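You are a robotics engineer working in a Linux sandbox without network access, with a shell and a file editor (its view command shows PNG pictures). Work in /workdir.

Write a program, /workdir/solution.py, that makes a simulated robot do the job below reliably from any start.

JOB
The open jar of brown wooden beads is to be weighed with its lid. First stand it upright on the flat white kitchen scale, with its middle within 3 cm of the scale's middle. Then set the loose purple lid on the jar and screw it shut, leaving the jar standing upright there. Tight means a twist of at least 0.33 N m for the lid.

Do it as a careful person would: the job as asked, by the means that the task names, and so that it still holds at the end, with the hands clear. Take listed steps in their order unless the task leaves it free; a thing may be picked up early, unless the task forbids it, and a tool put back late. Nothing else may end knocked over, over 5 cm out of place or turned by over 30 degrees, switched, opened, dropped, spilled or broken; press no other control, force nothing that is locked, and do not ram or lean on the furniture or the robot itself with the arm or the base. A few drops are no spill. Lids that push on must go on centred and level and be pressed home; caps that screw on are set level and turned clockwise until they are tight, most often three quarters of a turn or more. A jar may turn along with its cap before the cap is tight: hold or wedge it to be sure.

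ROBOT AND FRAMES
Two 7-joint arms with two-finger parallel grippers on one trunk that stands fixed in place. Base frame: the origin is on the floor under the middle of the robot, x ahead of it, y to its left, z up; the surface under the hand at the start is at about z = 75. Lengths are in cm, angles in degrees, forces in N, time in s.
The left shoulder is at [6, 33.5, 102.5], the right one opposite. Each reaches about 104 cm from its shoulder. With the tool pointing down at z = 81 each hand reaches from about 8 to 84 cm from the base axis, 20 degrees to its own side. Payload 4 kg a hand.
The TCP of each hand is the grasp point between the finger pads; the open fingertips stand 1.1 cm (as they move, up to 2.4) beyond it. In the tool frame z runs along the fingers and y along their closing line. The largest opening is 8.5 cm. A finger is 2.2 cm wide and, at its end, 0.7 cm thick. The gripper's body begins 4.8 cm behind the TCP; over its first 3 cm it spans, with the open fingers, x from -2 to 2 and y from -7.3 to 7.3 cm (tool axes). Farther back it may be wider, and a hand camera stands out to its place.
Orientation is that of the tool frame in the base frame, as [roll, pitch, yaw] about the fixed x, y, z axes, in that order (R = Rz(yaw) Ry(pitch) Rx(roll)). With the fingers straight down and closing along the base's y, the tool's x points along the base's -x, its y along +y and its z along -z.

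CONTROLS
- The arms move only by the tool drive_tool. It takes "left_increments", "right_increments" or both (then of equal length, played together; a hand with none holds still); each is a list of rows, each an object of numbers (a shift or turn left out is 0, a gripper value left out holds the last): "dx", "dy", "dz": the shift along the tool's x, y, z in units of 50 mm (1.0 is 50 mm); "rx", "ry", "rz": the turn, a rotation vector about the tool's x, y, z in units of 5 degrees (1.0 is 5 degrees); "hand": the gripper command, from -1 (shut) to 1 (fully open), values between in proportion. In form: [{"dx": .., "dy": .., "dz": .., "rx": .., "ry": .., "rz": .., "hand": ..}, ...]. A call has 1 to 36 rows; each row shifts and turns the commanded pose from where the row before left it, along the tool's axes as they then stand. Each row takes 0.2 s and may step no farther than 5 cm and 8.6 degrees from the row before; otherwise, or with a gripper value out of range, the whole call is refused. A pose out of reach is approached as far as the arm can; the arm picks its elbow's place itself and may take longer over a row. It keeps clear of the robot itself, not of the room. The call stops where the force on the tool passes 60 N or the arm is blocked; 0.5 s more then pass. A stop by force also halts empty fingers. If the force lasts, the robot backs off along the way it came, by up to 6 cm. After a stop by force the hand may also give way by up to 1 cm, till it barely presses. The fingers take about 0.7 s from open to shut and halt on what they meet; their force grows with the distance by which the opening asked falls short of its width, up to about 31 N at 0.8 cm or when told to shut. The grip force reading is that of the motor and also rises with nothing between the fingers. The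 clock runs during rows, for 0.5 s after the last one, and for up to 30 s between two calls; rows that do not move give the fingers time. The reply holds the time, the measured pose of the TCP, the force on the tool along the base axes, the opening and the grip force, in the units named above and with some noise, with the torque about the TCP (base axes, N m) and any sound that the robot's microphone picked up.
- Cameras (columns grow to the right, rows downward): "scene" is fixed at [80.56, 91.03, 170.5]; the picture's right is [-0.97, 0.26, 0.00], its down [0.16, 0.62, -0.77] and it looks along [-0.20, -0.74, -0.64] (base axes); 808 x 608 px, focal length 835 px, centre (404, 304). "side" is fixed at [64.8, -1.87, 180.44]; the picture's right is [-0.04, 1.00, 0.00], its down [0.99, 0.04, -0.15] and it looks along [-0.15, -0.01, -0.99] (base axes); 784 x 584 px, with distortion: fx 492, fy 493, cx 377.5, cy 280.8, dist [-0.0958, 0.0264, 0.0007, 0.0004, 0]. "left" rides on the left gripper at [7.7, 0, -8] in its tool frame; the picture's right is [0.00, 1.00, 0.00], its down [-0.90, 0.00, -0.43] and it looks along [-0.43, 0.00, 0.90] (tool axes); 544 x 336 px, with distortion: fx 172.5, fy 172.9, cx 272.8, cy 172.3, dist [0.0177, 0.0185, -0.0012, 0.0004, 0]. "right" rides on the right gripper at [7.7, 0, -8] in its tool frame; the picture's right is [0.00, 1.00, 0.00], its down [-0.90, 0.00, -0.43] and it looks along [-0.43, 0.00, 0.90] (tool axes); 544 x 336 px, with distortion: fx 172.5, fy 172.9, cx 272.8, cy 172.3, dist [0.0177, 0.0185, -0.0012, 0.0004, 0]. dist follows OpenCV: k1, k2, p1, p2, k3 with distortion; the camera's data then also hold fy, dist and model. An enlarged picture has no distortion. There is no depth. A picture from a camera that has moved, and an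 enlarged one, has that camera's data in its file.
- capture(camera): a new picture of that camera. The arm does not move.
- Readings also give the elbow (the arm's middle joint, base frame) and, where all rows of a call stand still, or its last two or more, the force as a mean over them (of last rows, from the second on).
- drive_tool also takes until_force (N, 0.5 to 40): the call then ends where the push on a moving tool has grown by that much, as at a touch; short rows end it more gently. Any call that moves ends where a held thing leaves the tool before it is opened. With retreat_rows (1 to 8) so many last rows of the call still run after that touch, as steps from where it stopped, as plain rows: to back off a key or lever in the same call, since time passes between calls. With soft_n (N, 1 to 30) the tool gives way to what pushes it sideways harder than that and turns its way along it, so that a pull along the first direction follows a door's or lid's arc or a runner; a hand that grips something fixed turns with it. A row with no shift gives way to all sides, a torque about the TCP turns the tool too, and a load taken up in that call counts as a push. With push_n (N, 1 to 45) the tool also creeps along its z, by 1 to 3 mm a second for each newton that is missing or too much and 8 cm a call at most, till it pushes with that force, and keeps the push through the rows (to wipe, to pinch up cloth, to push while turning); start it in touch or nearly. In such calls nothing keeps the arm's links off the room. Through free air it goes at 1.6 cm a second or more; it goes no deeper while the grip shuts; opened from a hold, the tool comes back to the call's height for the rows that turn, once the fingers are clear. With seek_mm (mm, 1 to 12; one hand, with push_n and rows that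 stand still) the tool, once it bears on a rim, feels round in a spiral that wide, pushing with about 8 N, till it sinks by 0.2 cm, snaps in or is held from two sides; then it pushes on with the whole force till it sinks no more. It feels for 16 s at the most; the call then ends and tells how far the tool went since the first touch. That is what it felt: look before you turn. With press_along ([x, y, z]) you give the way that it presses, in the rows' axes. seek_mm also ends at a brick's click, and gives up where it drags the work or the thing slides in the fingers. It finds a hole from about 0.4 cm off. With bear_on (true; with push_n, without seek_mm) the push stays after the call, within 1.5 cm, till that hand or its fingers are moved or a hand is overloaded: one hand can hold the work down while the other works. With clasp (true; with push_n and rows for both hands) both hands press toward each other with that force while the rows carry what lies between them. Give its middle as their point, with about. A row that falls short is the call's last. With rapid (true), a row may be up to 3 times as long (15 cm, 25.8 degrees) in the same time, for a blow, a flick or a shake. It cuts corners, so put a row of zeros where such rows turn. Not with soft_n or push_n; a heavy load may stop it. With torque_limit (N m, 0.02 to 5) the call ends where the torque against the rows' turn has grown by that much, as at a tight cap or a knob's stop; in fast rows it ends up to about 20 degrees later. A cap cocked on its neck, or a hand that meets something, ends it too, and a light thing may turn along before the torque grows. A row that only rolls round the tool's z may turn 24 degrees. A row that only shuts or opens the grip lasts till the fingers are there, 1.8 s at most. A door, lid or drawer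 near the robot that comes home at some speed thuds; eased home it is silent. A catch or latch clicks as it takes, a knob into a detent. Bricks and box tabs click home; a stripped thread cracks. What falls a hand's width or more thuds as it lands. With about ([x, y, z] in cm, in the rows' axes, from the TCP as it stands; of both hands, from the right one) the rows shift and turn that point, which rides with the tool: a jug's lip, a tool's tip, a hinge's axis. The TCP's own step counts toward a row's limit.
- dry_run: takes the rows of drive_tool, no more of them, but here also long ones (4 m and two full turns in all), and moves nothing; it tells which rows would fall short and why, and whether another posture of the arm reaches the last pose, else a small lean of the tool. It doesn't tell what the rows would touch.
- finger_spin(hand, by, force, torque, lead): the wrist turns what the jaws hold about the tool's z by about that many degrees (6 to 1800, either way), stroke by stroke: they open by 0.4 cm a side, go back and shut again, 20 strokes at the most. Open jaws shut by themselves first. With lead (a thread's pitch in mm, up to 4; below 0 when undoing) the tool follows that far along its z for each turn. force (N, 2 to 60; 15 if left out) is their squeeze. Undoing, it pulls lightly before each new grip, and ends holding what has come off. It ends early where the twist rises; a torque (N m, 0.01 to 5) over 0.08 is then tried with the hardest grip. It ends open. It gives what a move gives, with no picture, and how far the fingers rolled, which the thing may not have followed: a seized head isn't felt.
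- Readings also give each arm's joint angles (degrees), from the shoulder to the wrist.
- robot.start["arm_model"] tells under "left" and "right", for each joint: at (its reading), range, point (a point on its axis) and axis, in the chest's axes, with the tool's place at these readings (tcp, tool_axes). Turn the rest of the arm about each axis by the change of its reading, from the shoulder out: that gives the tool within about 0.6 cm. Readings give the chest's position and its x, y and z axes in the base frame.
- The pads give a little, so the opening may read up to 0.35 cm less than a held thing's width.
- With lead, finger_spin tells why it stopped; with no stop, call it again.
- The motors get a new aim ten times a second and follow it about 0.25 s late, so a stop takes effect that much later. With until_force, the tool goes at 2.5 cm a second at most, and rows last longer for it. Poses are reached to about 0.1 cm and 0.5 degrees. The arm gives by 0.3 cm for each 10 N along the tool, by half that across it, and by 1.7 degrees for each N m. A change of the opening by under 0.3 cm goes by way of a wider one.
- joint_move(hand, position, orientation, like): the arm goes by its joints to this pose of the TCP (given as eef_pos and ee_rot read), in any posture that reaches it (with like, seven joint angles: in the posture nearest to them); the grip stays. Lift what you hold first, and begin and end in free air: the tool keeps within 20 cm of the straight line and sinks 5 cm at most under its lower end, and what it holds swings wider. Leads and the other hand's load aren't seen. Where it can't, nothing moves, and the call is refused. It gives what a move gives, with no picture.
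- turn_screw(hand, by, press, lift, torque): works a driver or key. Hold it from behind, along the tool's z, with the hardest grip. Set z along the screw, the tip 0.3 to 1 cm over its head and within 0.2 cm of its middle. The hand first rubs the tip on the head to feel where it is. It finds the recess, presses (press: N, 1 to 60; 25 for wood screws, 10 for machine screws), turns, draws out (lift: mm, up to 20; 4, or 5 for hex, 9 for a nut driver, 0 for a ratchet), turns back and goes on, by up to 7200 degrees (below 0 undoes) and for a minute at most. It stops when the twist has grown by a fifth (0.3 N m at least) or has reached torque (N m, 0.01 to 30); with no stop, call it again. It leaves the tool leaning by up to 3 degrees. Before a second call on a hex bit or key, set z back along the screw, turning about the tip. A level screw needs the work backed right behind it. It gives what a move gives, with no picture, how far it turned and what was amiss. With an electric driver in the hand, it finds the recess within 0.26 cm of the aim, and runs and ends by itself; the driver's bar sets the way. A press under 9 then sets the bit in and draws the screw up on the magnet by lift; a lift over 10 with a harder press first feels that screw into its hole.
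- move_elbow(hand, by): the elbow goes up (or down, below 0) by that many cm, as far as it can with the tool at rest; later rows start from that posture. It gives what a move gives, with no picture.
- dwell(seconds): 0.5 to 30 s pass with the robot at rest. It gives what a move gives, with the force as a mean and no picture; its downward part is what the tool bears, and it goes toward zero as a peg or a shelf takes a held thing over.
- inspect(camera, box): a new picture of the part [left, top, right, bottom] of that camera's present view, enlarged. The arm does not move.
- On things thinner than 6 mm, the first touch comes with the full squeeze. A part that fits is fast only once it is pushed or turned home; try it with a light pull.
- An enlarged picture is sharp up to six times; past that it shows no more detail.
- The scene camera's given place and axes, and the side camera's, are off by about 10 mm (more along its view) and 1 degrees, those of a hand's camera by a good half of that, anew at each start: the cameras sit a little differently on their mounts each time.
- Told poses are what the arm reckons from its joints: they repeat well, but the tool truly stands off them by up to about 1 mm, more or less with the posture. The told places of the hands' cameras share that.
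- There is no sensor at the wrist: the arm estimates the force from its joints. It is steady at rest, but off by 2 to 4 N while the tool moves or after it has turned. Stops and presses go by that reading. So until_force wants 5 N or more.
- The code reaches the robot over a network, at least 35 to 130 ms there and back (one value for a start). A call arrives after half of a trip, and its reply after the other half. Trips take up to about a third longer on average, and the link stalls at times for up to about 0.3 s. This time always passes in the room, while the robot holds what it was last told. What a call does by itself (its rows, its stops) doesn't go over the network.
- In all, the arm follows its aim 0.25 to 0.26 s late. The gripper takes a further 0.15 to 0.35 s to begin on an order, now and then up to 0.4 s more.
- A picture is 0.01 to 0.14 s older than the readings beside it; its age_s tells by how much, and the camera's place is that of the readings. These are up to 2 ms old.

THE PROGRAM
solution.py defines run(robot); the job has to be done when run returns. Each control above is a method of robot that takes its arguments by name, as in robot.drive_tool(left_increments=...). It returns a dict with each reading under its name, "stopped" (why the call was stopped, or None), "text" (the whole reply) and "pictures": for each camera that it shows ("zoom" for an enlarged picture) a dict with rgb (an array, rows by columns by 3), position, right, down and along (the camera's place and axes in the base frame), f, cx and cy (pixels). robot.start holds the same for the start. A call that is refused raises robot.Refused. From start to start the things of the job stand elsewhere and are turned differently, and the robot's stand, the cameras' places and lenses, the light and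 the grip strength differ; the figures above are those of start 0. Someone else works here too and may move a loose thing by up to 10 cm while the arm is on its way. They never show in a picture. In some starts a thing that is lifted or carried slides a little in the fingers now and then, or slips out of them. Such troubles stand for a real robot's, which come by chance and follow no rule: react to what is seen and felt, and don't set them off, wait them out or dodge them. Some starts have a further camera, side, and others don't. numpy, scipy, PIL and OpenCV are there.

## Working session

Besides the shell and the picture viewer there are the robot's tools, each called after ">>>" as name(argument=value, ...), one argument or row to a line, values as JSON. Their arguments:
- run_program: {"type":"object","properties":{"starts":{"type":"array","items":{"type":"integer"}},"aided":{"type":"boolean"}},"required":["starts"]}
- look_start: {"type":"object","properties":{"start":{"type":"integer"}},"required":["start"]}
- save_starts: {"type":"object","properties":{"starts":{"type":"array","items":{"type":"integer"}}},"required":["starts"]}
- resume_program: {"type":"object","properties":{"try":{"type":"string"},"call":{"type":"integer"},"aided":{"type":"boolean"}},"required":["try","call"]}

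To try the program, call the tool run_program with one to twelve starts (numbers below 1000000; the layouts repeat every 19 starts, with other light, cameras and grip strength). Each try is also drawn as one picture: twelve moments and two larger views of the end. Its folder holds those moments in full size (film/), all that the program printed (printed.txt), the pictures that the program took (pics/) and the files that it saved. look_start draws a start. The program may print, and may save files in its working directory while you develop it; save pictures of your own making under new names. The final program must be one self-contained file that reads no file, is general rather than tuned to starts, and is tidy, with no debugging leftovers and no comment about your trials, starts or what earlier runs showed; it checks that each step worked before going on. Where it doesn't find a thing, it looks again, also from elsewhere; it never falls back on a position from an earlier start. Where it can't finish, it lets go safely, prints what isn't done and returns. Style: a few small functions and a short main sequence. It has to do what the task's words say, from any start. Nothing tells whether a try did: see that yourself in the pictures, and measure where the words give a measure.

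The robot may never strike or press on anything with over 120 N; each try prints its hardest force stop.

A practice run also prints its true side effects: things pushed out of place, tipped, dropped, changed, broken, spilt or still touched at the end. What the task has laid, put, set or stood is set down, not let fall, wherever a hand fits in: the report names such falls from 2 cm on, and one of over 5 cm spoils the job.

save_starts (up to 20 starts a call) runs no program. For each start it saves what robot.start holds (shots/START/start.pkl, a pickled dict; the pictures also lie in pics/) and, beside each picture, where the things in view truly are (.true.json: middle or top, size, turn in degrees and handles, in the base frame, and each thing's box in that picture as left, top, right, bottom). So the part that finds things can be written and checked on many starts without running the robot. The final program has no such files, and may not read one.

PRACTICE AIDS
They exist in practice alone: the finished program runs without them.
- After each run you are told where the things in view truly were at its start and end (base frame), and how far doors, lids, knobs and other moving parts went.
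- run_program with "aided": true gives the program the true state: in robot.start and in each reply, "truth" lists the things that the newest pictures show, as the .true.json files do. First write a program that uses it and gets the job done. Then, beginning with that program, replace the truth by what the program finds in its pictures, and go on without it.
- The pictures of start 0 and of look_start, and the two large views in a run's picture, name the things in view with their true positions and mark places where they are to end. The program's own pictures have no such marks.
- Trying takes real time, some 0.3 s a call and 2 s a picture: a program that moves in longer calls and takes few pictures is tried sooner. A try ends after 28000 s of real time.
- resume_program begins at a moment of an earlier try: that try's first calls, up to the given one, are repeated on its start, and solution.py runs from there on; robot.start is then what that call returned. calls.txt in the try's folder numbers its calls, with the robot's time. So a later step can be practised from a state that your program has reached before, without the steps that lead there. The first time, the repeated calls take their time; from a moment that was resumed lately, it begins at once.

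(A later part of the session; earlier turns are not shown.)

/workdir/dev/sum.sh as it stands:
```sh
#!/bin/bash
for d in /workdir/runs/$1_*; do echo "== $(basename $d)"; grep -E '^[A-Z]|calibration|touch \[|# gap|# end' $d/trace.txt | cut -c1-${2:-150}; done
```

```bash
cd /workdir; dev/sum.sh 013 170; grep -n -B8 -A6 'Setback' runs/013_start6/trace.txt | cut -c1-210 | head -50
```

```text
== 013_start12
   # calibration [ 0.19 -0.55  0.19] [ 0.47 -0.02 -0.03] [ 33.24 -10.12  82.91] [ 0.    0.   -0.02 -0.01 -0.01  0.02 -0.    0.01  0.02  0.01  0.01 -0.03]
The jar stands 0.3 cm from the middle of the scale.
   # calibration [ 0.25 -0.45  0.16] [0.53 0.05 0.07] [73.4  11.23 84.43] [ 0.03 -0.02 -0.06  0.01  0.01 -0.05  0.   -0.02  0.06 -0.03  0.01  0.04  0.04 -0.01 -0.01 -0.06
   # touch [ 0.06  0.   -0.38]
   # gap [-0.05 -0.    2.  ] [-0.03  0.01  2.02]
The lid stopped after 281 degrees, at 0.76 N m.
   # end [ 0.24 -0.23  1.68]
Done: the shut jar stands 0.1 cm from the middle of the scale.
== 013_start3
   # calibration [-0.19 -0.26  0.03] [ 0.12 -0.08  0.02] [ 52.82 -38.35  82.86] [-0.    0.01 -0.02 -0.01 -0.01  0.02  0.   -0.01  0.04  0.    0.01 -0.03]
The jar stands 0.1 cm from the middle of the scale.
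   # calibration [-0.14 -0.26 -0.67] [0.34 0.28 0.19] [72.72  6.64 84.42] [-0.02  0.02  0.03  0.02 -0.02 -0.04 -0.02 -0.   -0.04  0.01 -0.01  0.    0.    0.    0.    0.  
   # touch [ 0.07 -0.02 -0.34]
   # gap [-0.01  0.01  1.99] [-0.02 -0.02  1.97]
The lid stopped after 277 degrees, at 0.82 N m.
   # end [ 0.11 -0.01  1.64]
Done: the shut jar stands 0.5 cm from the middle of the scale.
== 013_start4
   # calibration [ 0.04 -0.15 -0.29] [-0.42  0.35  0.01] [ 51.54 -22.96  82.91] [-0.02  0.02 -0.    0.02 -0.02  0.01  0.   -0.01  0.   -0.    0.01 -0.01]
The jar stands 0.2 cm from the middle of the scale.
   # calibration [ 0.43 -0.24  0.17] [ 0.11 -0.27 -0.02] [83.32 16.09 84.49] [-0.02 -0.02  0.06  0.02  0.03 -0.07 -0.02 -0.02 -0.    0.01 -0.    0.    0.02  0.   -0.01 -0
   # touch [ 0.06 -0.09 -0.47]
   # gap [-0.02  0.01  1.99] [0.   0.02 2.  ]
The lid stopped after 274 degrees, at 0.65 N m.
   # end [ 0.11 -0.17  1.66]
Done: the shut jar stands 0.1 cm from the middle of the scale.
== 013_start6
   # calibration [ 0.01 -0.2   0.07] [ 0.17 -0.15  0.03] [35.9  -5.44 82.97] [ 0.    0.01 -0.02 -0.01 -0.01  0.04  0.01  0.    0.   -0.01  0.   -0.02]
Setback: the jar slid down onto the table.
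Setback: the jar slid down onto the table.
The jar stands 0.3 cm from the middle of the scale.
   # calibration [-0.24  0.14  0.61] [ 0.1  -0.25 -0.09] [63.57  9.59 84.5 ] [ 0.01 -0.02 -0.01  0.    0.04 -0.05 -0.02 -0.01  0.02  0.01  0.01  0.    0.01 -0.01  0.   -0
   # touch [ 0.05 -0.12 -0.41]
   # gap [-0.    0.05  2.03] [0.01 0.04 2.  ]
The lid stopped after 272 degrees, at 0.64 N m.
   # end [ 0.17 -0.05  1.68]
Done: the shut jar stands 0.6 cm from the middle of the scale.
25-      t38 r [36.14 -6.16 82.14] az 105.1 lean 64.8 w 5.95 41.0 F [-0.3, 2.5, 2.9] q [14, 56, 20, 120, 102, -82, -2]  
26-    look12 right jar guess [35.92 -5.55 85.81] -> [35.99 -5.58 85.73] q0.87 tilt 0.7 | [35.99 -5.58 85.73] q0.87 tilt 0.7 TRUE [36.   -5.5  85.57] tilt 0
27-   # scale near (array([63.25,  9.25, 76.8 ]), np.float64(87.0), np.float64(0.91))
28-      t40 r [39.4  -6.12 82.22] az 94.9 lean 65.0 w 5.95 40.9 F [-2.0, 2.8, 4.0] q [12, 56, 19, 123, 94, -81, -1]  
29-    look13 right jar guess [39.4  -5.53 85.74] -> [39.35 -5.51 85.79] q0.86 tilt 0.3 | [39.36 -5.53 85.74] q0.79 tilt 3.8 | [39.36 -5.53 85.73] q0.79 tilt 3.8 TRUE [39.4  -5.5  85.67] tilt 0
30-      t43 r [42.8  -6.04 82.26] az 90.2 lean 65.0 w 5.93 40.2 F [-0.8, 1.7, 4.7] q [12, 56, 20, 121, 90, -81, -5]  
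31-    look14 right jar guess [42.78 -5.46 85.79] -> [42.77 -5.5  83.04] q1.00 tilt 0.7 | [42.77 -5.5  83.03] q1.00 tilt 0.6 TRUE [42.8  -5.5  82.87] tilt 0
32-      t44 r [42.78 -6.05 82.91] az 90.1 lean 65.0 w 5.93 40.6 F [-1.8, 1.4, 4.2] q [12, 55, 20, 121, 90, -81, -6]  
33:Setback: the jar slid down onto the table.
34-      t46 r [42.8  -6.02 82.25] az 90.1 lean 65.0 w 5.93 40.4 F [-0.7, 0.6, 0.6] q [12, 56, 19, 121, 90, -81, -5] stopped in row 7 (right hand): the force on the tool changed by as much as was asked; the com
35-      t47 r [42.8  -6.02 82.25] az 90.1 lean 65.0 w 8.53 0.1 F [-0.6, 0.3, 1.1] q [12, 56, 19, 121, 90, -81, -5]  
36-      t49 r [ 42.78 -13.32  85.62] az 90.1 lean 65.0 w 8.53 0.1 F [0.0, 0.5, 0.0] q [4, 52, 24, 120, 101, -85, -6]  
37-      t51 r [ 42.84 -23.25  94.63] az 90.1 lean 65.0 w 8.53 0.0 F [-0.6, 0.5, -0.7] q [-5, 42, 31, 114, 117, -96, -16]  
38-    look15 right jar guess [42.75 -6.25 83.77] -> [42.84 -4.5  81.91] q0.63 tilt 0.0 TRUE [42.8  -5.5  82.87] tilt 0
39-    look16 left jar guess [42.75 -5.   83.77] -> [42.54 -5.78 83.27] q1.00 tilt 0.0 TRUE [42.8  -5.5  82.87] tilt 0
--
48-    look18 right jar guess [42.86 -5.37 82.96] -> [42.77 -5.07 82.51] q0.60 tilt 0.0 TRUE [42.8  -5.5  82.87] tilt 0
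49-      t64 r [42.78 -5.75 79.29] az 90.1 lean 64.9 w 8.53 0.1 F [0.7, 0.7, 0.4] q [12, 61, 18, 120, 87, -81, -1]  
50-    look19 right jar guess [42.77 -5.07 82.51] -> [42.81 -5.5  83.  ] q0.81 tilt 0.0 TRUE [42.8  -5.5  82.87] tilt 0
51-      t66 r [42.8  -5.75 79.26] az 90.1 lean 65.3 w 5.88 40.5 F [0.2, -0.3, 0.2] q [12, 61, 18, 120, 87, -81, -1]  
52-    look20 right jar guess [42.81 -5.5  83.  ] -> [42.8  -5.48 82.98] q0.81 tilt 0.0 TRUE [42.8  -5.5  82.87] tilt 0
53-      t68 r [42.8  -5.72 82.14] az 90.0 lean 65.0 w 5.77 40.7 F [-0.1, 0.7, -0.7] q [13, 57, 20, 121, 89, -81, -4]  
54-    look21 right jar guess [42.8  -5.48 85.78] -> [42.8  -5.61 83.11] q1.00 tilt 1.1 | [42.8  -5.61 83.11] q1.00 tilt 1.1 TRUE [42.8  -5.6  82.87] tilt 1
55-      t69 r [42.78 -5.7  82.7 ] az 90.0 lean 65.0 w 5.77 40.3 F [0.4, 0.8, -1.7] q [13, 56, 20, 121, 89, -81, -5]  
56:Setback: the jar slid down onto the table.
57-      t71 r [42.84 -5.73 82.13] az 90.0 lean 65.1 w 5.77 40.1 F [-0.6, -0.3, 0.5] q [13, 56, 19, 121, 89, -81, -4] stopped in row 7 (right hand): the force on the tool changed by as much as was asked; the co
58-      t72 r [42.84 -5.73 82.13] az 90.0 lean 65.1 w 8.53 0.1 F [-0.3, -1.0, 0.8] q [13, 56, 19, 121, 89, -81, -4]  
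59-      t74 r [ 42.83 -12.99  85.47] az 90.0 lean 65.1 w 8.53 0.1 F [-0.1, 0.5, 0.4] q [5, 52, 24, 121, 100, -86, -6]  
60-      t76 r [ 42.78 -22.93  94.5 ] az 90.0 lean 65.0 w 8.53 0.1 F [0.0, 0.5, 0.4] q [-5, 42, 31, 114, 117, -96, -16]  
61-    look22 right jar guess [42.75 -6.25 83.77] -> [42.79 -4.61 81.96] q0.63 tilt 0.0 TRUE [42.8  -5.5  82.87] tilt 0
62-    look23 left jar guess [42.75 -5.25 83.77] -> [42.51 -5.84 83.33] q1.00 tilt 0.0 TRUE [42.8  -5.5  82.87] tilt 0
```

View /workdir/runs/013_start6/film.png

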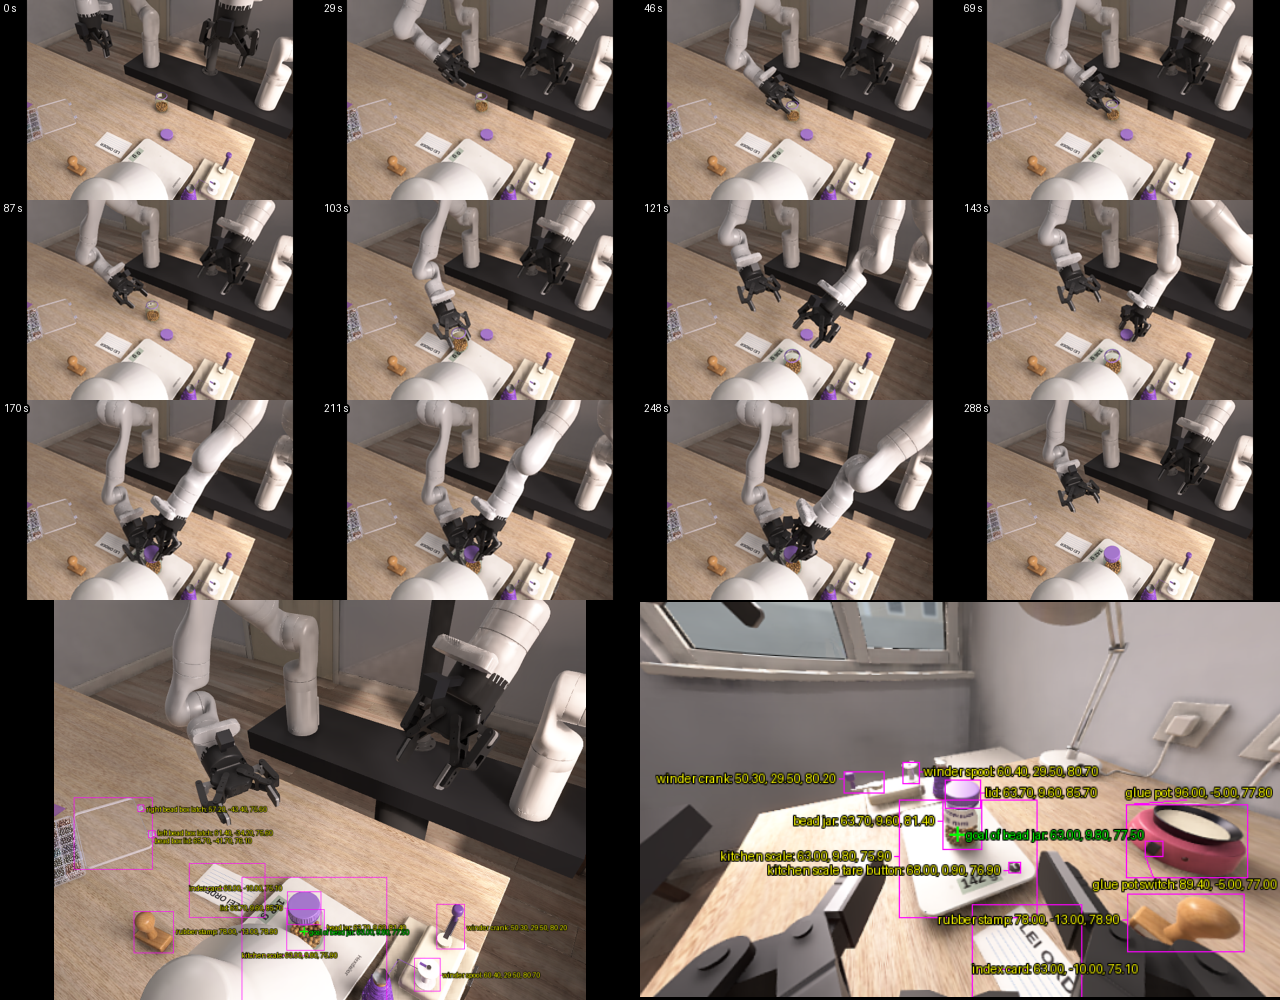

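```bash
cd /workdir/dev && cat main.py
```

```text
"""Stand the open bead jar on the kitchen scale, then screw its lid on.

The right hand carries and steadies the jar; the left hand watches the scale and works the lid.
Lengths are in cm, angles in degrees and twists in N m, all in the base frame unless named otherwise.
"""
from collections import namedtuple

import cv2
import numpy as np
from scipy.optimize import least_squares
from scipy.spatial.transform import Rotation

Picture = namedtuple('Picture', 'rgb position frame focal middle bend')
Round = namedtuple('Round', 'name radius thick top hollow')
Seen = namedtuple('Seen', 'centre axis quality picture')
Grip = namedtuple('Grip', 'centre axis')
Scale = namedtuple('Scale', 'centre yaw score')

UP = np.array([0.0, 0.0, 1.0])
TABLE_Z = 75.0
BENCH = np.array([[15.0, -70.0], [110.0, 50.0]])
CELL = 0.25

# A round thing is placed by the middle of its upper face. The clear jar is known by its purple neck ring.
LID = Round('lid', radius=2.55, thick=1.5, top=1.5, hollow=False)
JAR = Round('jar', radius=2.55, thick=0.12, top=7.87, hollow=True)
SHUT_JAR = Round('shut jar', radius=2.55, thick=1.9, top=9.65, hollow=False)
# Heights of the lid's top over the ring: lying on the rim, and at the most when it has gone over the neck.
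ON_RIM, OVER_NECK = 2.85, 2.45
SCALE_HALF, SCALE_THICK = np.array([11.0, 8.5]), 1.8

OPEN = 8.5
WRIST_TO_TCP, STRETCH = 31.0, (36.0, 71.5)
SHOULDERS = {'left': np.array([6.0, 33.5, 102.5]), 'right': np.array([6.0, -33.5, 102.5])}
POSTURES = {'left': [10, 10, 0, 100, 0, 30, 0], 'right': [-20, 45, 0, 120, 110, -80, 0]}
JAR_AZIMUTH, CARRY_LEAN, HOLD_LEAN = 65, 65, 80
LID_AZIMUTH, LID_LEAN = -22, 35
LOOKOUTS = ((42, 15, 108), (62, 10, 108), (40, -5, 110), (42, 36, 108))
GIVE_PER_TWIST = 1.7
SNUG, TIGHT, HOME = 0.25, 0.42, 0.68


class Setback(Exception):
    """A step did not work out."""


# ---------------------------------------------------------------- geometry

def heading(azimuth):
    return np.array([np.cos(np.radians(azimuth)), np.sin(np.radians(azimuth)), 0.0])


def hand_axes(azimuth, lean):
    """Tool axes with the fingers toward azimuth, lean off straight down, and the camera uppermost."""
    z = heading(azimuth) * np.sin(np.radians(lean)) - UP * np.cos(np.radians(lean))
    y = heading(azimuth - 90)
    return np.column_stack([np.cross(y, z), y, z])


def apart(a, b):
    """Level distance between two points."""
    return np.linalg.norm(a[:2] - b[:2])


def at_height(point, height):
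    return np.array([point[0], point[1], height])


def tilt(axis):
    return np.degrees(np.arccos(min(axis[2], 1.0)))


def around(point, half):
    return point[:2] + np.array([[-half], [half]])


def circle(radius, count):
    angles = np.arange(count) * 2 * np.pi / count
    return radius * np.column_stack([np.cos(angles), np.sin(angles), np.zeros(count)])


def off_scale(scale, point):
    """How far a point lies outside the scale's outline; below 0 inside it."""
    local = [(point - scale.centre) @ heading(scale.yaw + turn) for turn in (0, 90)]
    return max(np.abs(local) - SCALE_HALF)


# ---------------------------------------------------------------- pictures

def as_picture(data):
    frame = np.column_stack([data['right'], data['down'], data['along']])
    return Picture(data['rgb'], np.array(data['position']), frame, np.array([data['f'], data.get('fy', data['f'])]),
                   np.array([data['cx'], data['cy']]), data.get('dist', (0, 0))[:2])


def remounted(picture, error):
    """The picture with its camera shifted by error[:3] and turned by error[3:], in its own axes."""
    return picture._replace(position=picture.position + picture.frame @ error[:3],
                            frame=picture.frame @ Rotation.from_rotvec(error[3:]).as_matrix())


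def project(picture, points):
    local = (points - picture.position) @ picture.frame
    flat = local[..., :2] / np.maximum(local[..., 2:], 1e-3)
    square = np.minimum((flat ** 2).sum(-1, keepdims=True), 4.0)
    return picture.middle + picture.focal * flat * (1 + picture.bend[0] * square + picture.bend[1] * square ** 2)


def pixels_per_cm(picture, point):
    return picture.focal[0] / max((point - picture.position) @ picture.frame[:, 2], 1.0)


def sample(image, pixels):
    pixels = np.clip(pixels, -1e4, 1e4).astype(np.float32)
    return cv2.remap(image, pixels[..., 0], pixels[..., 1], cv2.INTER_LINEAR, borderValue=np.nan)


def plan_view(picture, image, height, area):
    """The image as it lies on a level plane, with the place of each cell."""
    xs, ys = (np.arange(low, high, CELL) for low, high in area.T)
    places = np.stack(np.meshgrid(xs, ys, [height], indexing='ij'), -1)[:, :, 0]
    return places, sample(image, project(picture, places))


def shifted(plan, offset):
    move = np.float32([[1, 0, -offset[1] / CELL], [0, 1, -offset[0] / CELL]])
    return cv2.warpAffine(plan, move, plan.shape[::-1], borderValue=np.nan)


def purple(picture):
    rgb = cv2.GaussianBlur(picture.rgb.astype(np.float32), (0, 0), 0.8)
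    return (rgb[..., 2] - rgb[..., 1]) / (rgb.mean(-1) + 40)


def spot_round(picture, shape, height, area, count):
    """The likeliest places of a purple disc or ring at that height."""
    places, plan = plan_view(picture, purple(picture), height - shape.thick / 2, area)
    contrast = []
    for way in circle(1, 16):
        if shape.hollow:
            band = np.maximum.reduce([shifted(plan, way * radius) for radius in (2.15, 2.4, 2.65)])
            contrast.append(band - np.maximum(shifted(plan, way * 1.3), shifted(plan, way * 3.5)))
        else:
            contrast.append(np.minimum(plan, shifted(plan, way * 1.7)) - shifted(plan, way * 4.0))
    score = np.sort(np.nan_to_num(contrast), axis=0)[2:9].mean(0)
    score = cv2.GaussianBlur(score, (0, 0), 0.5 if shape.hollow else 2.0)
    found = []
    while len(found) < count and score.max() > 0.02:
        best = places[np.unravel_index(score.argmax(), score.shape)]
        found.append(at_height(best, height))
        score[np.linalg.norm(places - best, axis=-1) < 4] = 0
    return found


def silhouette(picture, shape, place, normals):
    """The outermost pixel along each normal, for a shape at place = (centre, tilt about x and y)."""
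    rim = circle(shape.radius, 120)
    body = Rotation.from_rotvec([*place[3:], 0]).apply(np.vstack([rim, rim - shape.thick * UP]))
    pixels = project(picture, place[:3] + body)
    return pixels[np.argmax(normals @ pixels.T, axis=1)]


def fit_round(picture, shape, centre, free_tilt):
    """Fit the shape to the purple outline; quality is the share of the outline that agrees."""
    tint, normals, zoom = purple(picture), circle(1, 90)[:, :2], pixels_per_cm(picture, centre)
    place = np.array([*centre, 0.0, 0.0])
    for reach in (0.7, 0.35, 0.2, 0.2):
        steps = np.arange(-reach * zoom - 2, reach * zoom + 2, 0.5)
        outline = silhouette(picture, shape, place, normals)
        profile = sample(tint, outline[:, None] + steps[:, None] * normals[:, None])
        fall = np.nan_to_num(profile[:, :-6] - profile[:, 6:])
        near_peak = np.abs(np.arange(fall.shape[1]) - fall.argmax(1)[:, None]) <= 4
        weight = np.maximum(fall, 0) ** 2 * near_peak + 1e-12
        edge = (outline * normals).sum(1) + weight @ steps[3:-3] / weight.sum(1)
        clear = fall.max(1) > 0.04

        def misfit(trial):
            gaps = ((silhouette(picture, shape, trial, normals) * normals).sum(1) - edge) / zoom
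            return np.r_[gaps * clear, trial[3:] * (0.05 if free_tilt else 50)]

        place = least_squares(misfit, place, loss='cauchy', f_scale=reach / 8, max_nfev=40).x
    quality = np.mean(clear & (np.abs(misfit(place)[:-2]) < 0.03 + 0.7 / zoom))
    if not shape.hollow:
        quality *= np.mean(sample(tint, project(picture, place[:3] + circle(0.9, 12)[None])) > 0.05)
    return Seen(place[:3], Rotation.from_rotvec([*place[3:], 0]).apply(UP), quality, picture)


def spot_scale(picture, area):
    """The best match for a rectangle of the scale's size that is whiter than its surroundings."""
    blue = cv2.GaussianBlur(picture.rgb[..., 2].astype(np.float32), (0, 0), 0.7)
    places, plan = plan_view(picture, np.log(blue + 20), TABLE_Z + SCALE_THICK, area)
    matches = []
    for yaw in range(0, 180, 3):
        sides = []
        for side in range(4):
            normal, tangent = heading(yaw + 90 * side), heading(yaw + 90 * side + 90)
            out, half = np.roll(SCALE_HALF, side)
            step = np.clip(np.nan_to_num(shifted(plan, -0.6 * normal) - shifted(plan, 0.6 * normal)) / 0.15, -1, 1)
            sides.append(np.mean([shifted(step, normal * out + tangent * along)
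                                  for along in np.linspace(2 - half, half - 2, 7)], 0))
        sides = np.nan_to_num(sides)
        score = cv2.GaussianBlur(0.75 * sides.mean(0) + 0.25 * sides.min(0), (0, 0), 1.5)
        matches.append(Scale(places[np.unravel_index(score.argmax(), score.shape)], yaw, score.max()))
    return max(matches, key=lambda match: match.score)


# ---------------------------------------------------------------- the robot

class Camera:
    """A camera, with its present view and the mounting error that has been measured for it."""

    def __init__(self, robot, name):
        self.robot, self.name = robot, name
        self.view = as_picture(robot.start['pictures'][name])
        self.error = np.zeros(6)

    def capture(self):
        return remounted(as_picture(self.robot.capture(camera=self.name)['pictures'][self.name]), self.error)

    def look(self, shape, guess, sinks=(0,), free_tilt=False):
        """Measure a round thing near guess, or that much lower, in an enlarged picture; None if it isn't there."""
        middle, half = project(self.view, guess), max(24, 5 * pixels_per_cm(self.view, guess))
        size = np.array(self.view.rgb.shape[1::-1])
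        if np.any(middle < 0) or np.any(middle > size):
            return None
        box = np.clip([middle - half, middle + half], 0, size).astype(int).ravel().tolist()
        reply = self.robot.inspect(camera=self.name, box=box)
        picture = remounted(as_picture(reply['pictures']['zoom']), self.error)
        fits = [fit_round(picture, shape, centre, free_tilt) for sink in sinks
                for centre in spot_round(picture, shape, guess[2] - sink, around(guess, 8), 1)]
        trace_look(self, shape, guess, fits, reply, picture)  # DEBUG
        fits = [fit for fit in fits if fit.quality > 0.5 and tilt(fit.axis) < 35
                and -2.5 < guess[2] - fit.centre[2] < max(sinks) + 2.5]
        return max(fits, key=lambda fit: fit.quality - tilt(fit.axis) / 100, default=None)


class Hand:
    """An arm with its gripper and camera, as of the latest reading."""

    def __init__(self, robot, side):
        self.robot, self.side, self.camera = robot, side, Camera(robot, side)
        self.gripping = False
        self.read(robot.start)
        view = self.camera.view
        self.mount = (view.position - self.position) @ self.axes, self.axes.T @ view.frame

    def read(self, reply):
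        self.position = np.array(reply[self.side + '_eef_pos'])
        self.axes = Rotation.from_euler('xyz', reply[self.side + '_ee_rot'], degrees=True).as_matrix()
        self.azimuth = np.degrees(np.arctan2(self.axes[0, 1], -self.axes[1, 1]))
        self.width = reply[self.side + '_gripper_width']

    def follow(self, reply):
        self.read(reply)
        self.camera.view = self.camera.view._replace(position=self.position + self.axes @ self.mount[0],
                                                     frame=self.axes @ self.mount[1])
        trace_move(self, reply)  # DEBUG
        return reply

    def drive(self, rows, **options):
        return self.follow(self.robot.drive_tool(**{self.side + '_increments': rows}, **options))

    def glide(self, position, axes, step, turn, **options):
        """One straight call from the present pose to the given one, in rows of at most step cm and turn degrees."""
        spin = Rotation.from_matrix(self.axes.T @ axes).as_rotvec(degrees=True)
        shift = (position - self.position) @ self.axes
        count = int(np.clip(np.ceil(max(np.linalg.norm(shift) / step, np.linalg.norm(spin) / turn)), 1, 35))
        rows = []
        for row in range(count):
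            along = Rotation.from_rotvec(-spin * row / count, degrees=True).apply(shift)
            rows.append(dict(zip(('dx', 'dy', 'dz', 'rx', 'ry', 'rz'), (np.r_[along, spin] / count / 5).tolist())))
        return self.drive(rows + [{'dx': 0.0}], **options)

    def move(self, position, axes=None, step=3.0, within=0.4):
        """Go through free air to a pose, and correct until it is met."""
        axes = self.axes if axes is None else axes
        for _ in range(4):
            stopped = self.glide(position, axes, step, 7.0)['stopped']
            miss = np.linalg.norm(position - self.position)
            if stopped or miss < within:
                break
        if stopped or miss > 1.0:
            raise Setback(f'the {self.side} hand did not get to its place: {stopped or "out of reach"}')

    def rise(self, height):
        if self.position[2] < height - 1:
            self.move(at_height(self.position, height), step=1.5)

    def swing(self, position, axes):
        """Go by the joints, well over the table, into the posture that this hand works in."""
        self.rise(TABLE_Z + 23)
        angles = Rotation.from_matrix(axes).as_euler('xyz', degrees=True)
        self.follow(self.robot.joint_move(hand=self.side, position=list(map(float, position)),
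                                          orientation=angles.tolist(), like=POSTURES[self.side]))

    def lower(self, depth, step=0.15):
        """Sink by up to depth, ending at a touch; tells whether it touched."""
        return bool(self.glide(self.position - depth * UP, self.axes, step, 1.0, until_force=5)['stopped'])

    def grip(self, width):
        self.drive([{'hand': 2 * width / OPEN - 1}])
        self.gripping = width == 0

    def workable(self, position, lean, azimuths):
        """Those azimuths at which the arm is neither too folded nor too stretched at that place."""
        wrists = [position - WRIST_TO_TCP * hand_axes(azimuth, lean)[:, 2] for azimuth in azimuths]
        stretches = np.linalg.norm(wrists - SHOULDERS[self.side], axis=1)
        found = [azimuth for azimuth, stretch in zip(azimuths, stretches) if STRETCH[0] < stretch < STRETCH[1]]
        if not found:
            raise Setback(f'the place is out of the {self.side} hand\'s reach')
        return found

    def calibrate(self, jar, views):
        """Measure how the camera sits on its mount from several views of the standing jar; gives the ring's centre."""
        sightings = []
        for azimuth, lean, back, up in views:
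            self.move(jar - back * heading(azimuth) + up * UP, hand_axes(azimuth, lean))
            seen = self.camera.look(JAR, jar)
            if not seen:
                raise Setback('the jar is not where it was')
< truncated lines 322-387 >
..., scale)  # DEBUG
            if scale.score > 0.62:
                self.scale = scale
                return scale.centre
        raise Setback('the scale is nowhere to be seen')

    def watch_scale(self):
        self.left.swing(self.scale.centre + [-19, 9, 28], hand_axes(LID_AZIMUTH, LID_LEAN))
        return self.find_scale()

    def close_in(self, hand, shape, centre, path):
        """Follow the poses path(centre) to a thing, looking at each; back out and aim anew if it has moved."""
        for _ in range(4):
            passed = []
            for stage in range(len(path(centre))):
                passed.append(path(centre)[stage])
                hand.move(*passed[-1], step=1.5 if stage else 3.0)
                seen = hand.camera.look(shape, centre)
                if not seen or apart(seen.centre, centre) > (1.2 if stage else 3.0):
                    break
                centre = seen.centre
            else:
                return centre
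            print(f'The {shape.name} is not where it was; looking again.')
            for pose in passed[-2::-1]:
                hand.move(*pose)
            centre = self.find(hand, shape)
        raise Setback(f'the {shape.name} could not be approached')


# ---------------------------------------------------------------- the jar

def jar_azimuth(right, jar, lean):
    """The azimuth nearest to the usual one from which the right hand can take the jar."""
    return right.workable(jar - 3 * UP, lean, [*range(JAR_AZIMUTH, 130, 5), 60, 55, 50])[0]


def jar_path(cell, jar, lean, height):
    """Poses from above and behind the jar to a grip at that height on its side."""
    azimuth = jar_azimuth(cell.right, jar, lean)
    axes = hand_axes(azimuth, lean)
    grasp = at_height(jar, TABLE_Z + SCALE_THICK * (off_scale(cell.scale, jar) < 0) + height) - 0.7 * axes[:, 2]
    return [(grasp - 12 * heading(azimuth) + 12 * UP, axes), (grasp - 7 * axes[:, 2], axes), (grasp, axes)]


def grasp_jar(cell, shape, lean, height):
    right = cell.right
    centre = cell.close_in(right, shape, cell.jar + (shape.top - JAR.top) * UP,
                           lambda centre: jar_path(cell, centre, lean, height))
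    right.grip(0)
    seen = right.camera.look(shape, centre)
    if not seen or not 5.5 < right.width < 6.4:
        raise Setback('the jar is not in the hand')
    return seen


def carry_jar(right, grip, goal, on_table):
    """Carry the jar upright to goal in short legs, regaining the height first if it slides in the fingers."""
    for _ in range(40):
        place = right.place_of(grip)
        way = goal - place if goal[2] - place[2] < 0.4 else (goal[2] - place[2]) * UP
        if np.linalg.norm(way) < 0.45:
            return grip
        stop = place + way / np.ceil(np.linalg.norm(way) / 4)
        right.move(*upright_pose(grip, stop, hand_axes(jar_azimuth(right, stop, CARRY_LEAN), CARRY_LEAN)), step=1.2)
        seen = right.camera.look(JAR, stop, sinks=(0, 1.5, 3), free_tilt=True)
        if not seen or right.width < 4.0:
            raise Setback('the jar slipped out of the fingers')
        grip = right.held(seen)
        if seen.centre[2] < on_table + 0.6:
            right.move(*upright_pose(grip, at_height(seen.centre, on_table + 0.8), right.axes), step=0.5)
            raise Setback('the jar slid down onto the table')
    raise Setback('the jar keeps sliding in the fingers')


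def take_jar(cell):
    """Bring the right hand round to the jar, measure its camera on the way if that is still to do, and grip."""
    right = cell.right
    azimuths = right.workable(cell.jar + 10 * UP, 40, range(50, 125, 5))
    first, last = azimuths[0], min(azimuths[-1], azimuths[0] + 45)
    right.swing(cell.jar - 4 * heading(last) + 20 * UP, hand_axes(last, 40))
    if not right.camera.error.any():
        views = ((last, 40, 4, 18), (last, 40, 2, 8), (first, 40, 2, 8), (jar_azimuth(right, cell.jar, 55), 55, 6, 8))
        cell.jar = right.calibrate(cell.jar, views)
    return grasp_jar(cell, JAR, CARRY_LEAN, 4.0)


def move_jar(cell):
    """Carry the jar low over the table, and in along the fingers' way, to the scale's middle; set it down there."""
    right = cell.right
    seen = take_jar(cell)
    on_table = seen.centre[2] - SCALE_THICK * (off_scale(cell.scale, seen.centre) < 0)
    height = on_table + SCALE_THICK + 1.0
    grip = carry_jar(right, right.held(seen), at_height(seen.centre, height), on_table)
    for _ in range(6):
        middle, jar = cell.find_scale(), right.place_of(grip)
        seen = cell.left.camera.look(JAR, jar) if apart(jar, middle) < 19 else None
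        way = at_height(middle - (seen.centre if seen else jar), 0)
        if np.linalg.norm(way) < 0.7:
            break
        if np.linalg.norm(way) > 19:
            way -= 16 * heading(JAR_AZIMUTH)
        grip = carry_jar(right, grip, at_height(jar + way, height), on_table)
    if not right.lower(2.2):
        raise Setback('the jar did not come to rest on the scale')
    cell.jar = right.place_of(grip)
    release_jar(right)


def release_jar(right):
    right.grip(OPEN)
    right.move(right.position - 8 * right.axes[:, 2], step=1.5)
    right.move(right.position - 10 * heading(right.azimuth) + 9 * UP)


def stand_jar(cell):
    """Stand the jar in the middle of the scale, and check that with the left hand's measured camera."""
    left = cell.left
    cell.jar = cell.find(cell.right, JAR)
    if cell.lid is None:
        cell.lid = cell.find(left, LID)
    cell.find_scale()
    if apart(cell.watch_scale(), cell.jar) > 1.5:
        move_jar(cell)
    seen = left.camera.look(JAR, cell.jar)
    if not seen or apart(seen.centre, cell.find_scale()) > 2.2:
        raise Setback('the jar does not stand in the middle of the scale')
    print(f'The jar stands {apart(seen.centre, cell.scale.centre):.1f} cm from the middle of the scale.')
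    last = last_azimuth(left, seen.centre + 6 * UP)
    cell.jar = left.calibrate(seen.centre, (
        (LID_AZIMUTH, LID_LEAN, 7, 16), (LID_AZIMUTH, 55, 5, 6), (last, LID_LEAN, 1, 6),
        ((LID_AZIMUTH + last) / 2, LID_LEAN, 1, 6), (LID_AZIMUTH, LID_LEAN, 8, 6), (LID_AZIMUTH, LID_LEAN, 1, 6)))
    cell.jar_stands = True


# ---------------------------------------------------------------- the lid

def last_azimuth(left, position):
    """How far clockwise the left hand can turn at that place."""
    return left.workable(position, LID_LEAN, range(LID_AZIMUTH - 10, -72, -2))[-1]


def lid_pose(lid, azimuth=LID_AZIMUTH):
    """The pose in which the shut fingers' lowest corners stand just over the lid's lower edge."""
    axes = hand_axes(azimuth, LID_LEAN)
    return lid - (LID.thick - 0.2) * UP - 0.2 * heading(azimuth) - axes @ [-1.1, 0, 2.14], axes


def lid_path(cell, lid):
    """Poses straight down to the lid, turned so that the hand keeps clear of the jar and the scale's edge."""
    def room(azimuth):
        across, back = heading(azimuth + 90), -heading(azimuth)
        fingers = [lid - 4.5 * across, lid + 4.5 * across]
        body = [lid + 3.5 * back + side * across for side in (-7.3, 0, 7.3)] + [lid + 9 * back]
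        return min(2.0, *(abs(off_scale(cell.scale, finger)) for finger in fingers),
                   *(apart(part, cell.jar) - 3.5 for part in fingers + body))

    position, axes = lid_pose(lid, max(range(LID_AZIMUTH, -100, -12), key=room))
    return [(position + up * UP, axes) for up in (14, 6, 1.8)]


def lid_on_jar(cell):
    """The lid's centre if it lies on the jar, as seen from above with open fingers."""
    position, axes = lid_pose(cell.jar + ON_RIM * UP)
    cell.left.grip(7.0)
    cell.left.move(position + 2.5 * UP, axes)
    seen = cell.left.camera.look(LID, cell.jar + ON_RIM * UP)
    return seen.centre if seen else None


def shut_on_lid(left, lid):
    left.grip(0)
    seen = left.camera.look(LID, lid)
    if not seen or not 4.7 < left.width < 5.4:
        raise Setback('the lid is not in the hand')
    return left.held(seen)


def pick_lid(cell):
    """Take the lid from where it lies; a light touch of the fingertips beside it gives the height."""
    left = cell.left
    left.rise(TABLE_Z + 19)
    cell.lid = cell.close_in(left, LID, cell.lid, lambda centre: lid_path(cell, centre))
    position, axes = lid_pose(cell.lid, left.azimuth)
    left.move(position + 1.2 * UP, axes, within=0.15)
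    if not left.lower(2.6) or left.position[2] > position[2] + 0.45:
        raise Setback('the fingers did not get down beside the lid')
    trace('touch', left.position - position)  # DEBUG
    left.move(left.position + 0.6 * UP, within=0.15)
    return shut_on_lid(left, cell.lid)


def carry_lid(left, grip, goal):
    """Bring the lid level to goal, and see how it then lies in the fingers."""
    left.move(*upright_pose(grip, goal, hand_axes(LID_AZIMUTH, LID_LEAN)), step=1.2)
    seen = left.camera.look(LID, left.place_of(grip))
    if not seen or left.width < 4.7:
        raise Setback('the lid slipped out of the fingers')
    trace('grip', left.held(seen).centre)  # DEBUG
    return grip._replace(centre=left.held(seen).centre)


def beside_jar(cell):
    """Where the lid waits so that the left camera sees the jar's ring past it."""
    return cell.jar + (ON_RIM + 1.5) * UP - 7.5 * heading(LID_AZIMUTH)


def hold_jar(cell, shape):
    seen = grasp_jar(cell, shape, HOLD_LEAN, 5.0)
    if apart(seen.centre, cell.jar) > 1.5:
        cell.jar_stands = False
        raise Setback('the jar has been moved')


def set_lid(cell, grip):
    """Steady the jar with the right hand and lower the lid over its neck, aiming anew if it lands on the rim."""
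    left = cell.left
    grip = carry_lid(left, grip, at_height(left.place_of(grip), max(beside_jar(cell)[2], left.place_of(grip)[2] + 2)))
    grip = carry_lid(left, grip, beside_jar(cell))
    hold_jar(cell, JAR)
    for nudge in (*np.zeros((2, 3)), *circle(0.09, 4)):
        ring = left.camera.look(JAR, cell.jar)
        if not ring:
            raise Setback('the jar went out of sight')
        cell.jar, cell.turned = ring.centre, 0.0
        aim = cell.jar + nudge + ON_RIM * UP
        grip = carry_lid(left, grip, aim + 1.3 * UP)
        for clearance in (0.9, 0.6, 0.35):
            left.glide(*upright_pose(grip, aim + clearance * UP, hand_axes(LID_AZIMUTH, LID_LEAN)), 0.15, 1.0)
            trace('before lowering', left.place_of(grip) - cell.jar)  # DEBUG
        left.lower(2.0, step=0.1)
        seen = left.camera.look(LID, left.place_of(grip))
        if not seen:
            raise Setback('the lid slipped out of the fingers')
        trace('gap', seen.centre - cell.jar, left.place_of(grip) - cell.jar)  # DEBUG
        if seen.centre[2] - cell.jar[2] < OVER_NECK:
            return seen.centre
        print('The lid did not go over the neck; aiming again.')
        grip = carry_lid(left, grip, left.place_of(grip) + 1.5 * UP)
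        grip = carry_lid(left, grip, beside_jar(cell))
    raise Setback('the lid does not go over the neck')


def regrip_lid(cell, lid, azimuth):
    """Let the lid settle, take it again at that azimuth, and give its centre and the unloaded right hand's azimuth."""
    left, right = cell.left, cell.right
    left.grip(6.3)
    left.move(*lid_pose(lid, azimuth), within=0.12)
    right.follow(right.robot.dwell(seconds=0.5))
    left.grip(0)
    if not 4.7 < left.width < 5.4:
        raise Setback('the lid is not in the hand')
    return right.azimuth


def turn_lid(cell, angle):
    """Turn the held lid clockwise about the jar's axis."""
    left, turn = cell.left, Rotation.from_euler('z', -angle, degrees=True).as_matrix()
    reply = left.glide(cell.jar + turn @ (left.position - cell.jar), turn @ left.axes, 1.0, 3.0)
    if reply['stopped']:
        raise Setback(f'the lid cannot be turned: {reply["stopped"]}')
    cell.right.follow(reply)
    cell.turned += angle
    cell.reply = reply  # DEBUG


def screw_lid(cell, lid):
    """Turn the lid stroke by stroke until it is home; the twist shows in how far the steadying hand gives."""
    left = cell.left
    last, twist, past_tight = last_azimuth(left, lid_pose(lid)[0]), 0.0, 0.0
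    for _ in range(20):
        unloaded = regrip_lid(cell, at_height(cell.jar, lid[2] - 0.3 * min(cell.turned / 270, 1)), LID_AZIMUTH)
        while left.azimuth - 2 > last:
            angle = min(7.0 if twist < SNUG else 1.5, left.azimuth - last)
            turn_lid(cell, angle)
            twist = (unloaded - cell.right.azimuth) / GIVE_PER_TWIST
            trace('turned %.0f twist %.2f' % (cell.turned, twist), cell.reply['left_ft_torque'][2], cell.reply['right_ft_torque'][2], cell.reply['right_contact_force'])  # DEBUG
            past_tight = past_tight + angle if twist > TIGHT else 0.0
            if twist > HOME or past_tight > 14:
                return twist
    raise Setback('the lid does not get tight')


def close_jar(cell):
    left = cell.left
    lid = lid_on_jar(cell)
    if lid is None:
        lid = set_lid(cell, pick_lid(cell))
    elif lid[2] - cell.jar[2] > OVER_NECK:
        left.move(*lid_pose(lid), within=0.15)
        lid = set_lid(cell, shut_on_lid(left, lid))
    else:
        hold_jar(cell, SHUT_JAR)
    twist = screw_lid(cell, lid)
    print(f'The lid stopped after {cell.turned:.0f} degrees, at {twist:.2f} N m.')


# ---------------------------------------------------------------- the job

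def clear_hands(cell):
    """Put down whatever is held in the air, let go, and draw both hands back."""
    left, right = cell.left, cell.right
    if left.gripping and left.width > 4.0 and left.position[2] > cell.jar[2] + ON_RIM + 1.0:
        left.move(lid_pose(at_height(cell.lid, beside_jar(cell)[2]))[0], step=1.2)
        left.move(lid_pose(cell.lid)[0] + 2 * UP, step=1.2)
        left.lower(3.0)
    if left.position[2] < TABLE_Z + 20:
        left.grip(7.0)
        left.rise(TABLE_Z + 21)
    if right.gripping and not cell.jar_stands:
        right.lower(4.5)
    if right.gripping or right.position[2] < TABLE_Z + 12:
        release_jar(right)


def check_result(cell):
    middle = cell.watch_scale()
    seen = cell.left.camera.look(SHUT_JAR, cell.jar + (SHUT_JAR.top - JAR.top) * UP)
    trace('end', seen and seen.centre - cell.jar)  # DEBUG
    if not seen or apart(seen.centre, middle) > 3.0:
        raise Setback('the shut jar is not seen in the middle of the scale')
    print(f'Done: the shut jar stands {apart(seen.centre, middle):.1f} cm from the middle of the scale.')


def run(robot):
    cell = Cell(robot)
    for _ in range(8):
        try:
            clear_hands(cell)
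            if not cell.jar_stands:
                stand_jar(cell)
            close_jar(cell)
            clear_hands(cell)
            check_result(cell)
            return
        except (Setback, robot.Refused) as problem:
            print(f'Setback: {problem}.')
    clear_hands(cell)
    print('Not done: ' + ('' if cell.jar_stands else 'standing the jar on the scale, and ') + 'screwing the lid shut.')
```

```bash
cd /workdir/dev && cat trace.py build.sh sum.sh looks.py; ls /workdir/runs | tail -30
```

```text
import pickle as _pickle
np.set_printoptions(precision=2, suppress=True, linewidth=200)
_count = [0]
_log = open('trace.txt', 'w', buffering=1)
_say = print
def print(*a):
    _say(*a, file=_log)
    if not str(a[0]).startswith('   '): _say(*a)
def trace(*a):
    print('   #', *[tuple(np.round(np.asarray(v, float), 2) if not isinstance(v, Picture) else '' for v in x) if isinstance(x, tuple) else x for x in a])
def trace_move(hand, reply):
    s = hand.side
    extra = [l for l in reply['text'].split('\n') if not l.startswith(('left', 'right', 'chest', 'clock'))]
    print('      t%.0f %s' % (reply['clock'], s[0]), hand.position, 'az %.1f lean %.1f' % (hand.azimuth, tilt(-hand.axes[:, 2])), 'w', hand.width, reply[s + '_grasp_force'], 'F', reply[s + '_contact_force'], 'q', [round(a) for a in reply[s + '_joint angles']], reply['stopped'] or '', ' '.join(extra)[:200])
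def trace_look(camera, shape, guess, fits, reply, picture):
    _count[0] += 1
    true = [t for t in reply.get('truth') or [] if t['name'] == ('lid' if shape.name == 'lid' else 'bead jar')]
    tc = np.array([*true[0]['centre'][:2], true[0]['foot_top_z'][0] + shape.top]) if true else None
    print('    look%d' % _count[0], camera.name, shape.name, 'guess', guess, '->', ' | '.join('%s q%.2f tilt %.1f' % (f.centre, f.quality, tilt(f.axis)) for f in fits), '' if tc is None else 'TRUE %s tilt %s' % (tc, true[0]['tilt']))
    _pickle.dump(dict(pic=reply['pictures']['zoom'], error=camera.error, camera=camera.name, shape=tuple(shape), guess=guess, true=tc, fits=[(f.centre, f.axis, f.quality) for f in fits]), open('look_%03d.pkl' % _count[0], 'wb'))
#!/bin/bash
cd /workdir
if [ "$1" = final ]; then grep -v '# DEBUG' dev/main.py > solution.py; else cat dev/main.py dev/trace.py $2 > solution.py; fi
python3 -c "import ast;ast.parse(open('solution.py').read())" && wc -l solution.py
#!/bin/bash
for d in /workdir/runs/$1_*; do echo "== $(basename $d)"; grep -E '^[A-Z]|calibration|touch \[|# gap|# end' $d/trace.txt | cut -c1-${2:-150}; done
"""python3 dev/looks.py runs/XXX 5 12 13 ... -> pics/v.png with the fitted outlines"""
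import sys,pickle; sys.path.insert(0,'/workdir/dev')
from main import *
from PIL import Image
d=sys.argv[1]; ns=[int(a) for a in sys.argv[2:]]
c=3; W=Image.new('RGB',(544*c,336*((len(ns)+c-1)//c)))
for i,n in enumerate(ns):
    L=pickle.load(open(f'{d}/look_{n:03d}.pkl','rb')); pic=remounted(as_picture(L['pic']),L['error']); sh=Round(*L['shape'])
    im=np.ascontiguousarray(pic.rgb.copy())
    if L['fits']:
        ce,ax,q=max(L['fits'],key=lambda f:f[2])
        rv=np.cross(UP,ax); rv=rv/max(1e-9,np.linalg.norm(rv))*np.arccos(min(1,ax[2]))
        for p in silhouette(pic,sh,np.r_[ce,rv[:2]],circle(1,30)[:,:2]): cv2.circle(im,(int(round(p[0])),int(round(p[1]))),1,(0,255,0),-1)
    cv2.putText(im,'%d %s'%(n,L['camera']),(5,20),0,.6,(255,0,0),2)
    im=Image.fromarray(im); im.thumbnail((544,336)); W.paste(im,((i%c)*544,(i//c)*336))
W.save('/workdir/pics/v.png')
002_start0
003_start0
004_start0
005_start0
006_start0
007_start0
009_start1
010_start0
010_start12
010_start2
010_start3
010_start6
010_start7
011_start0
012_start0
013_start12
013_start3
013_start4
013_start6
```

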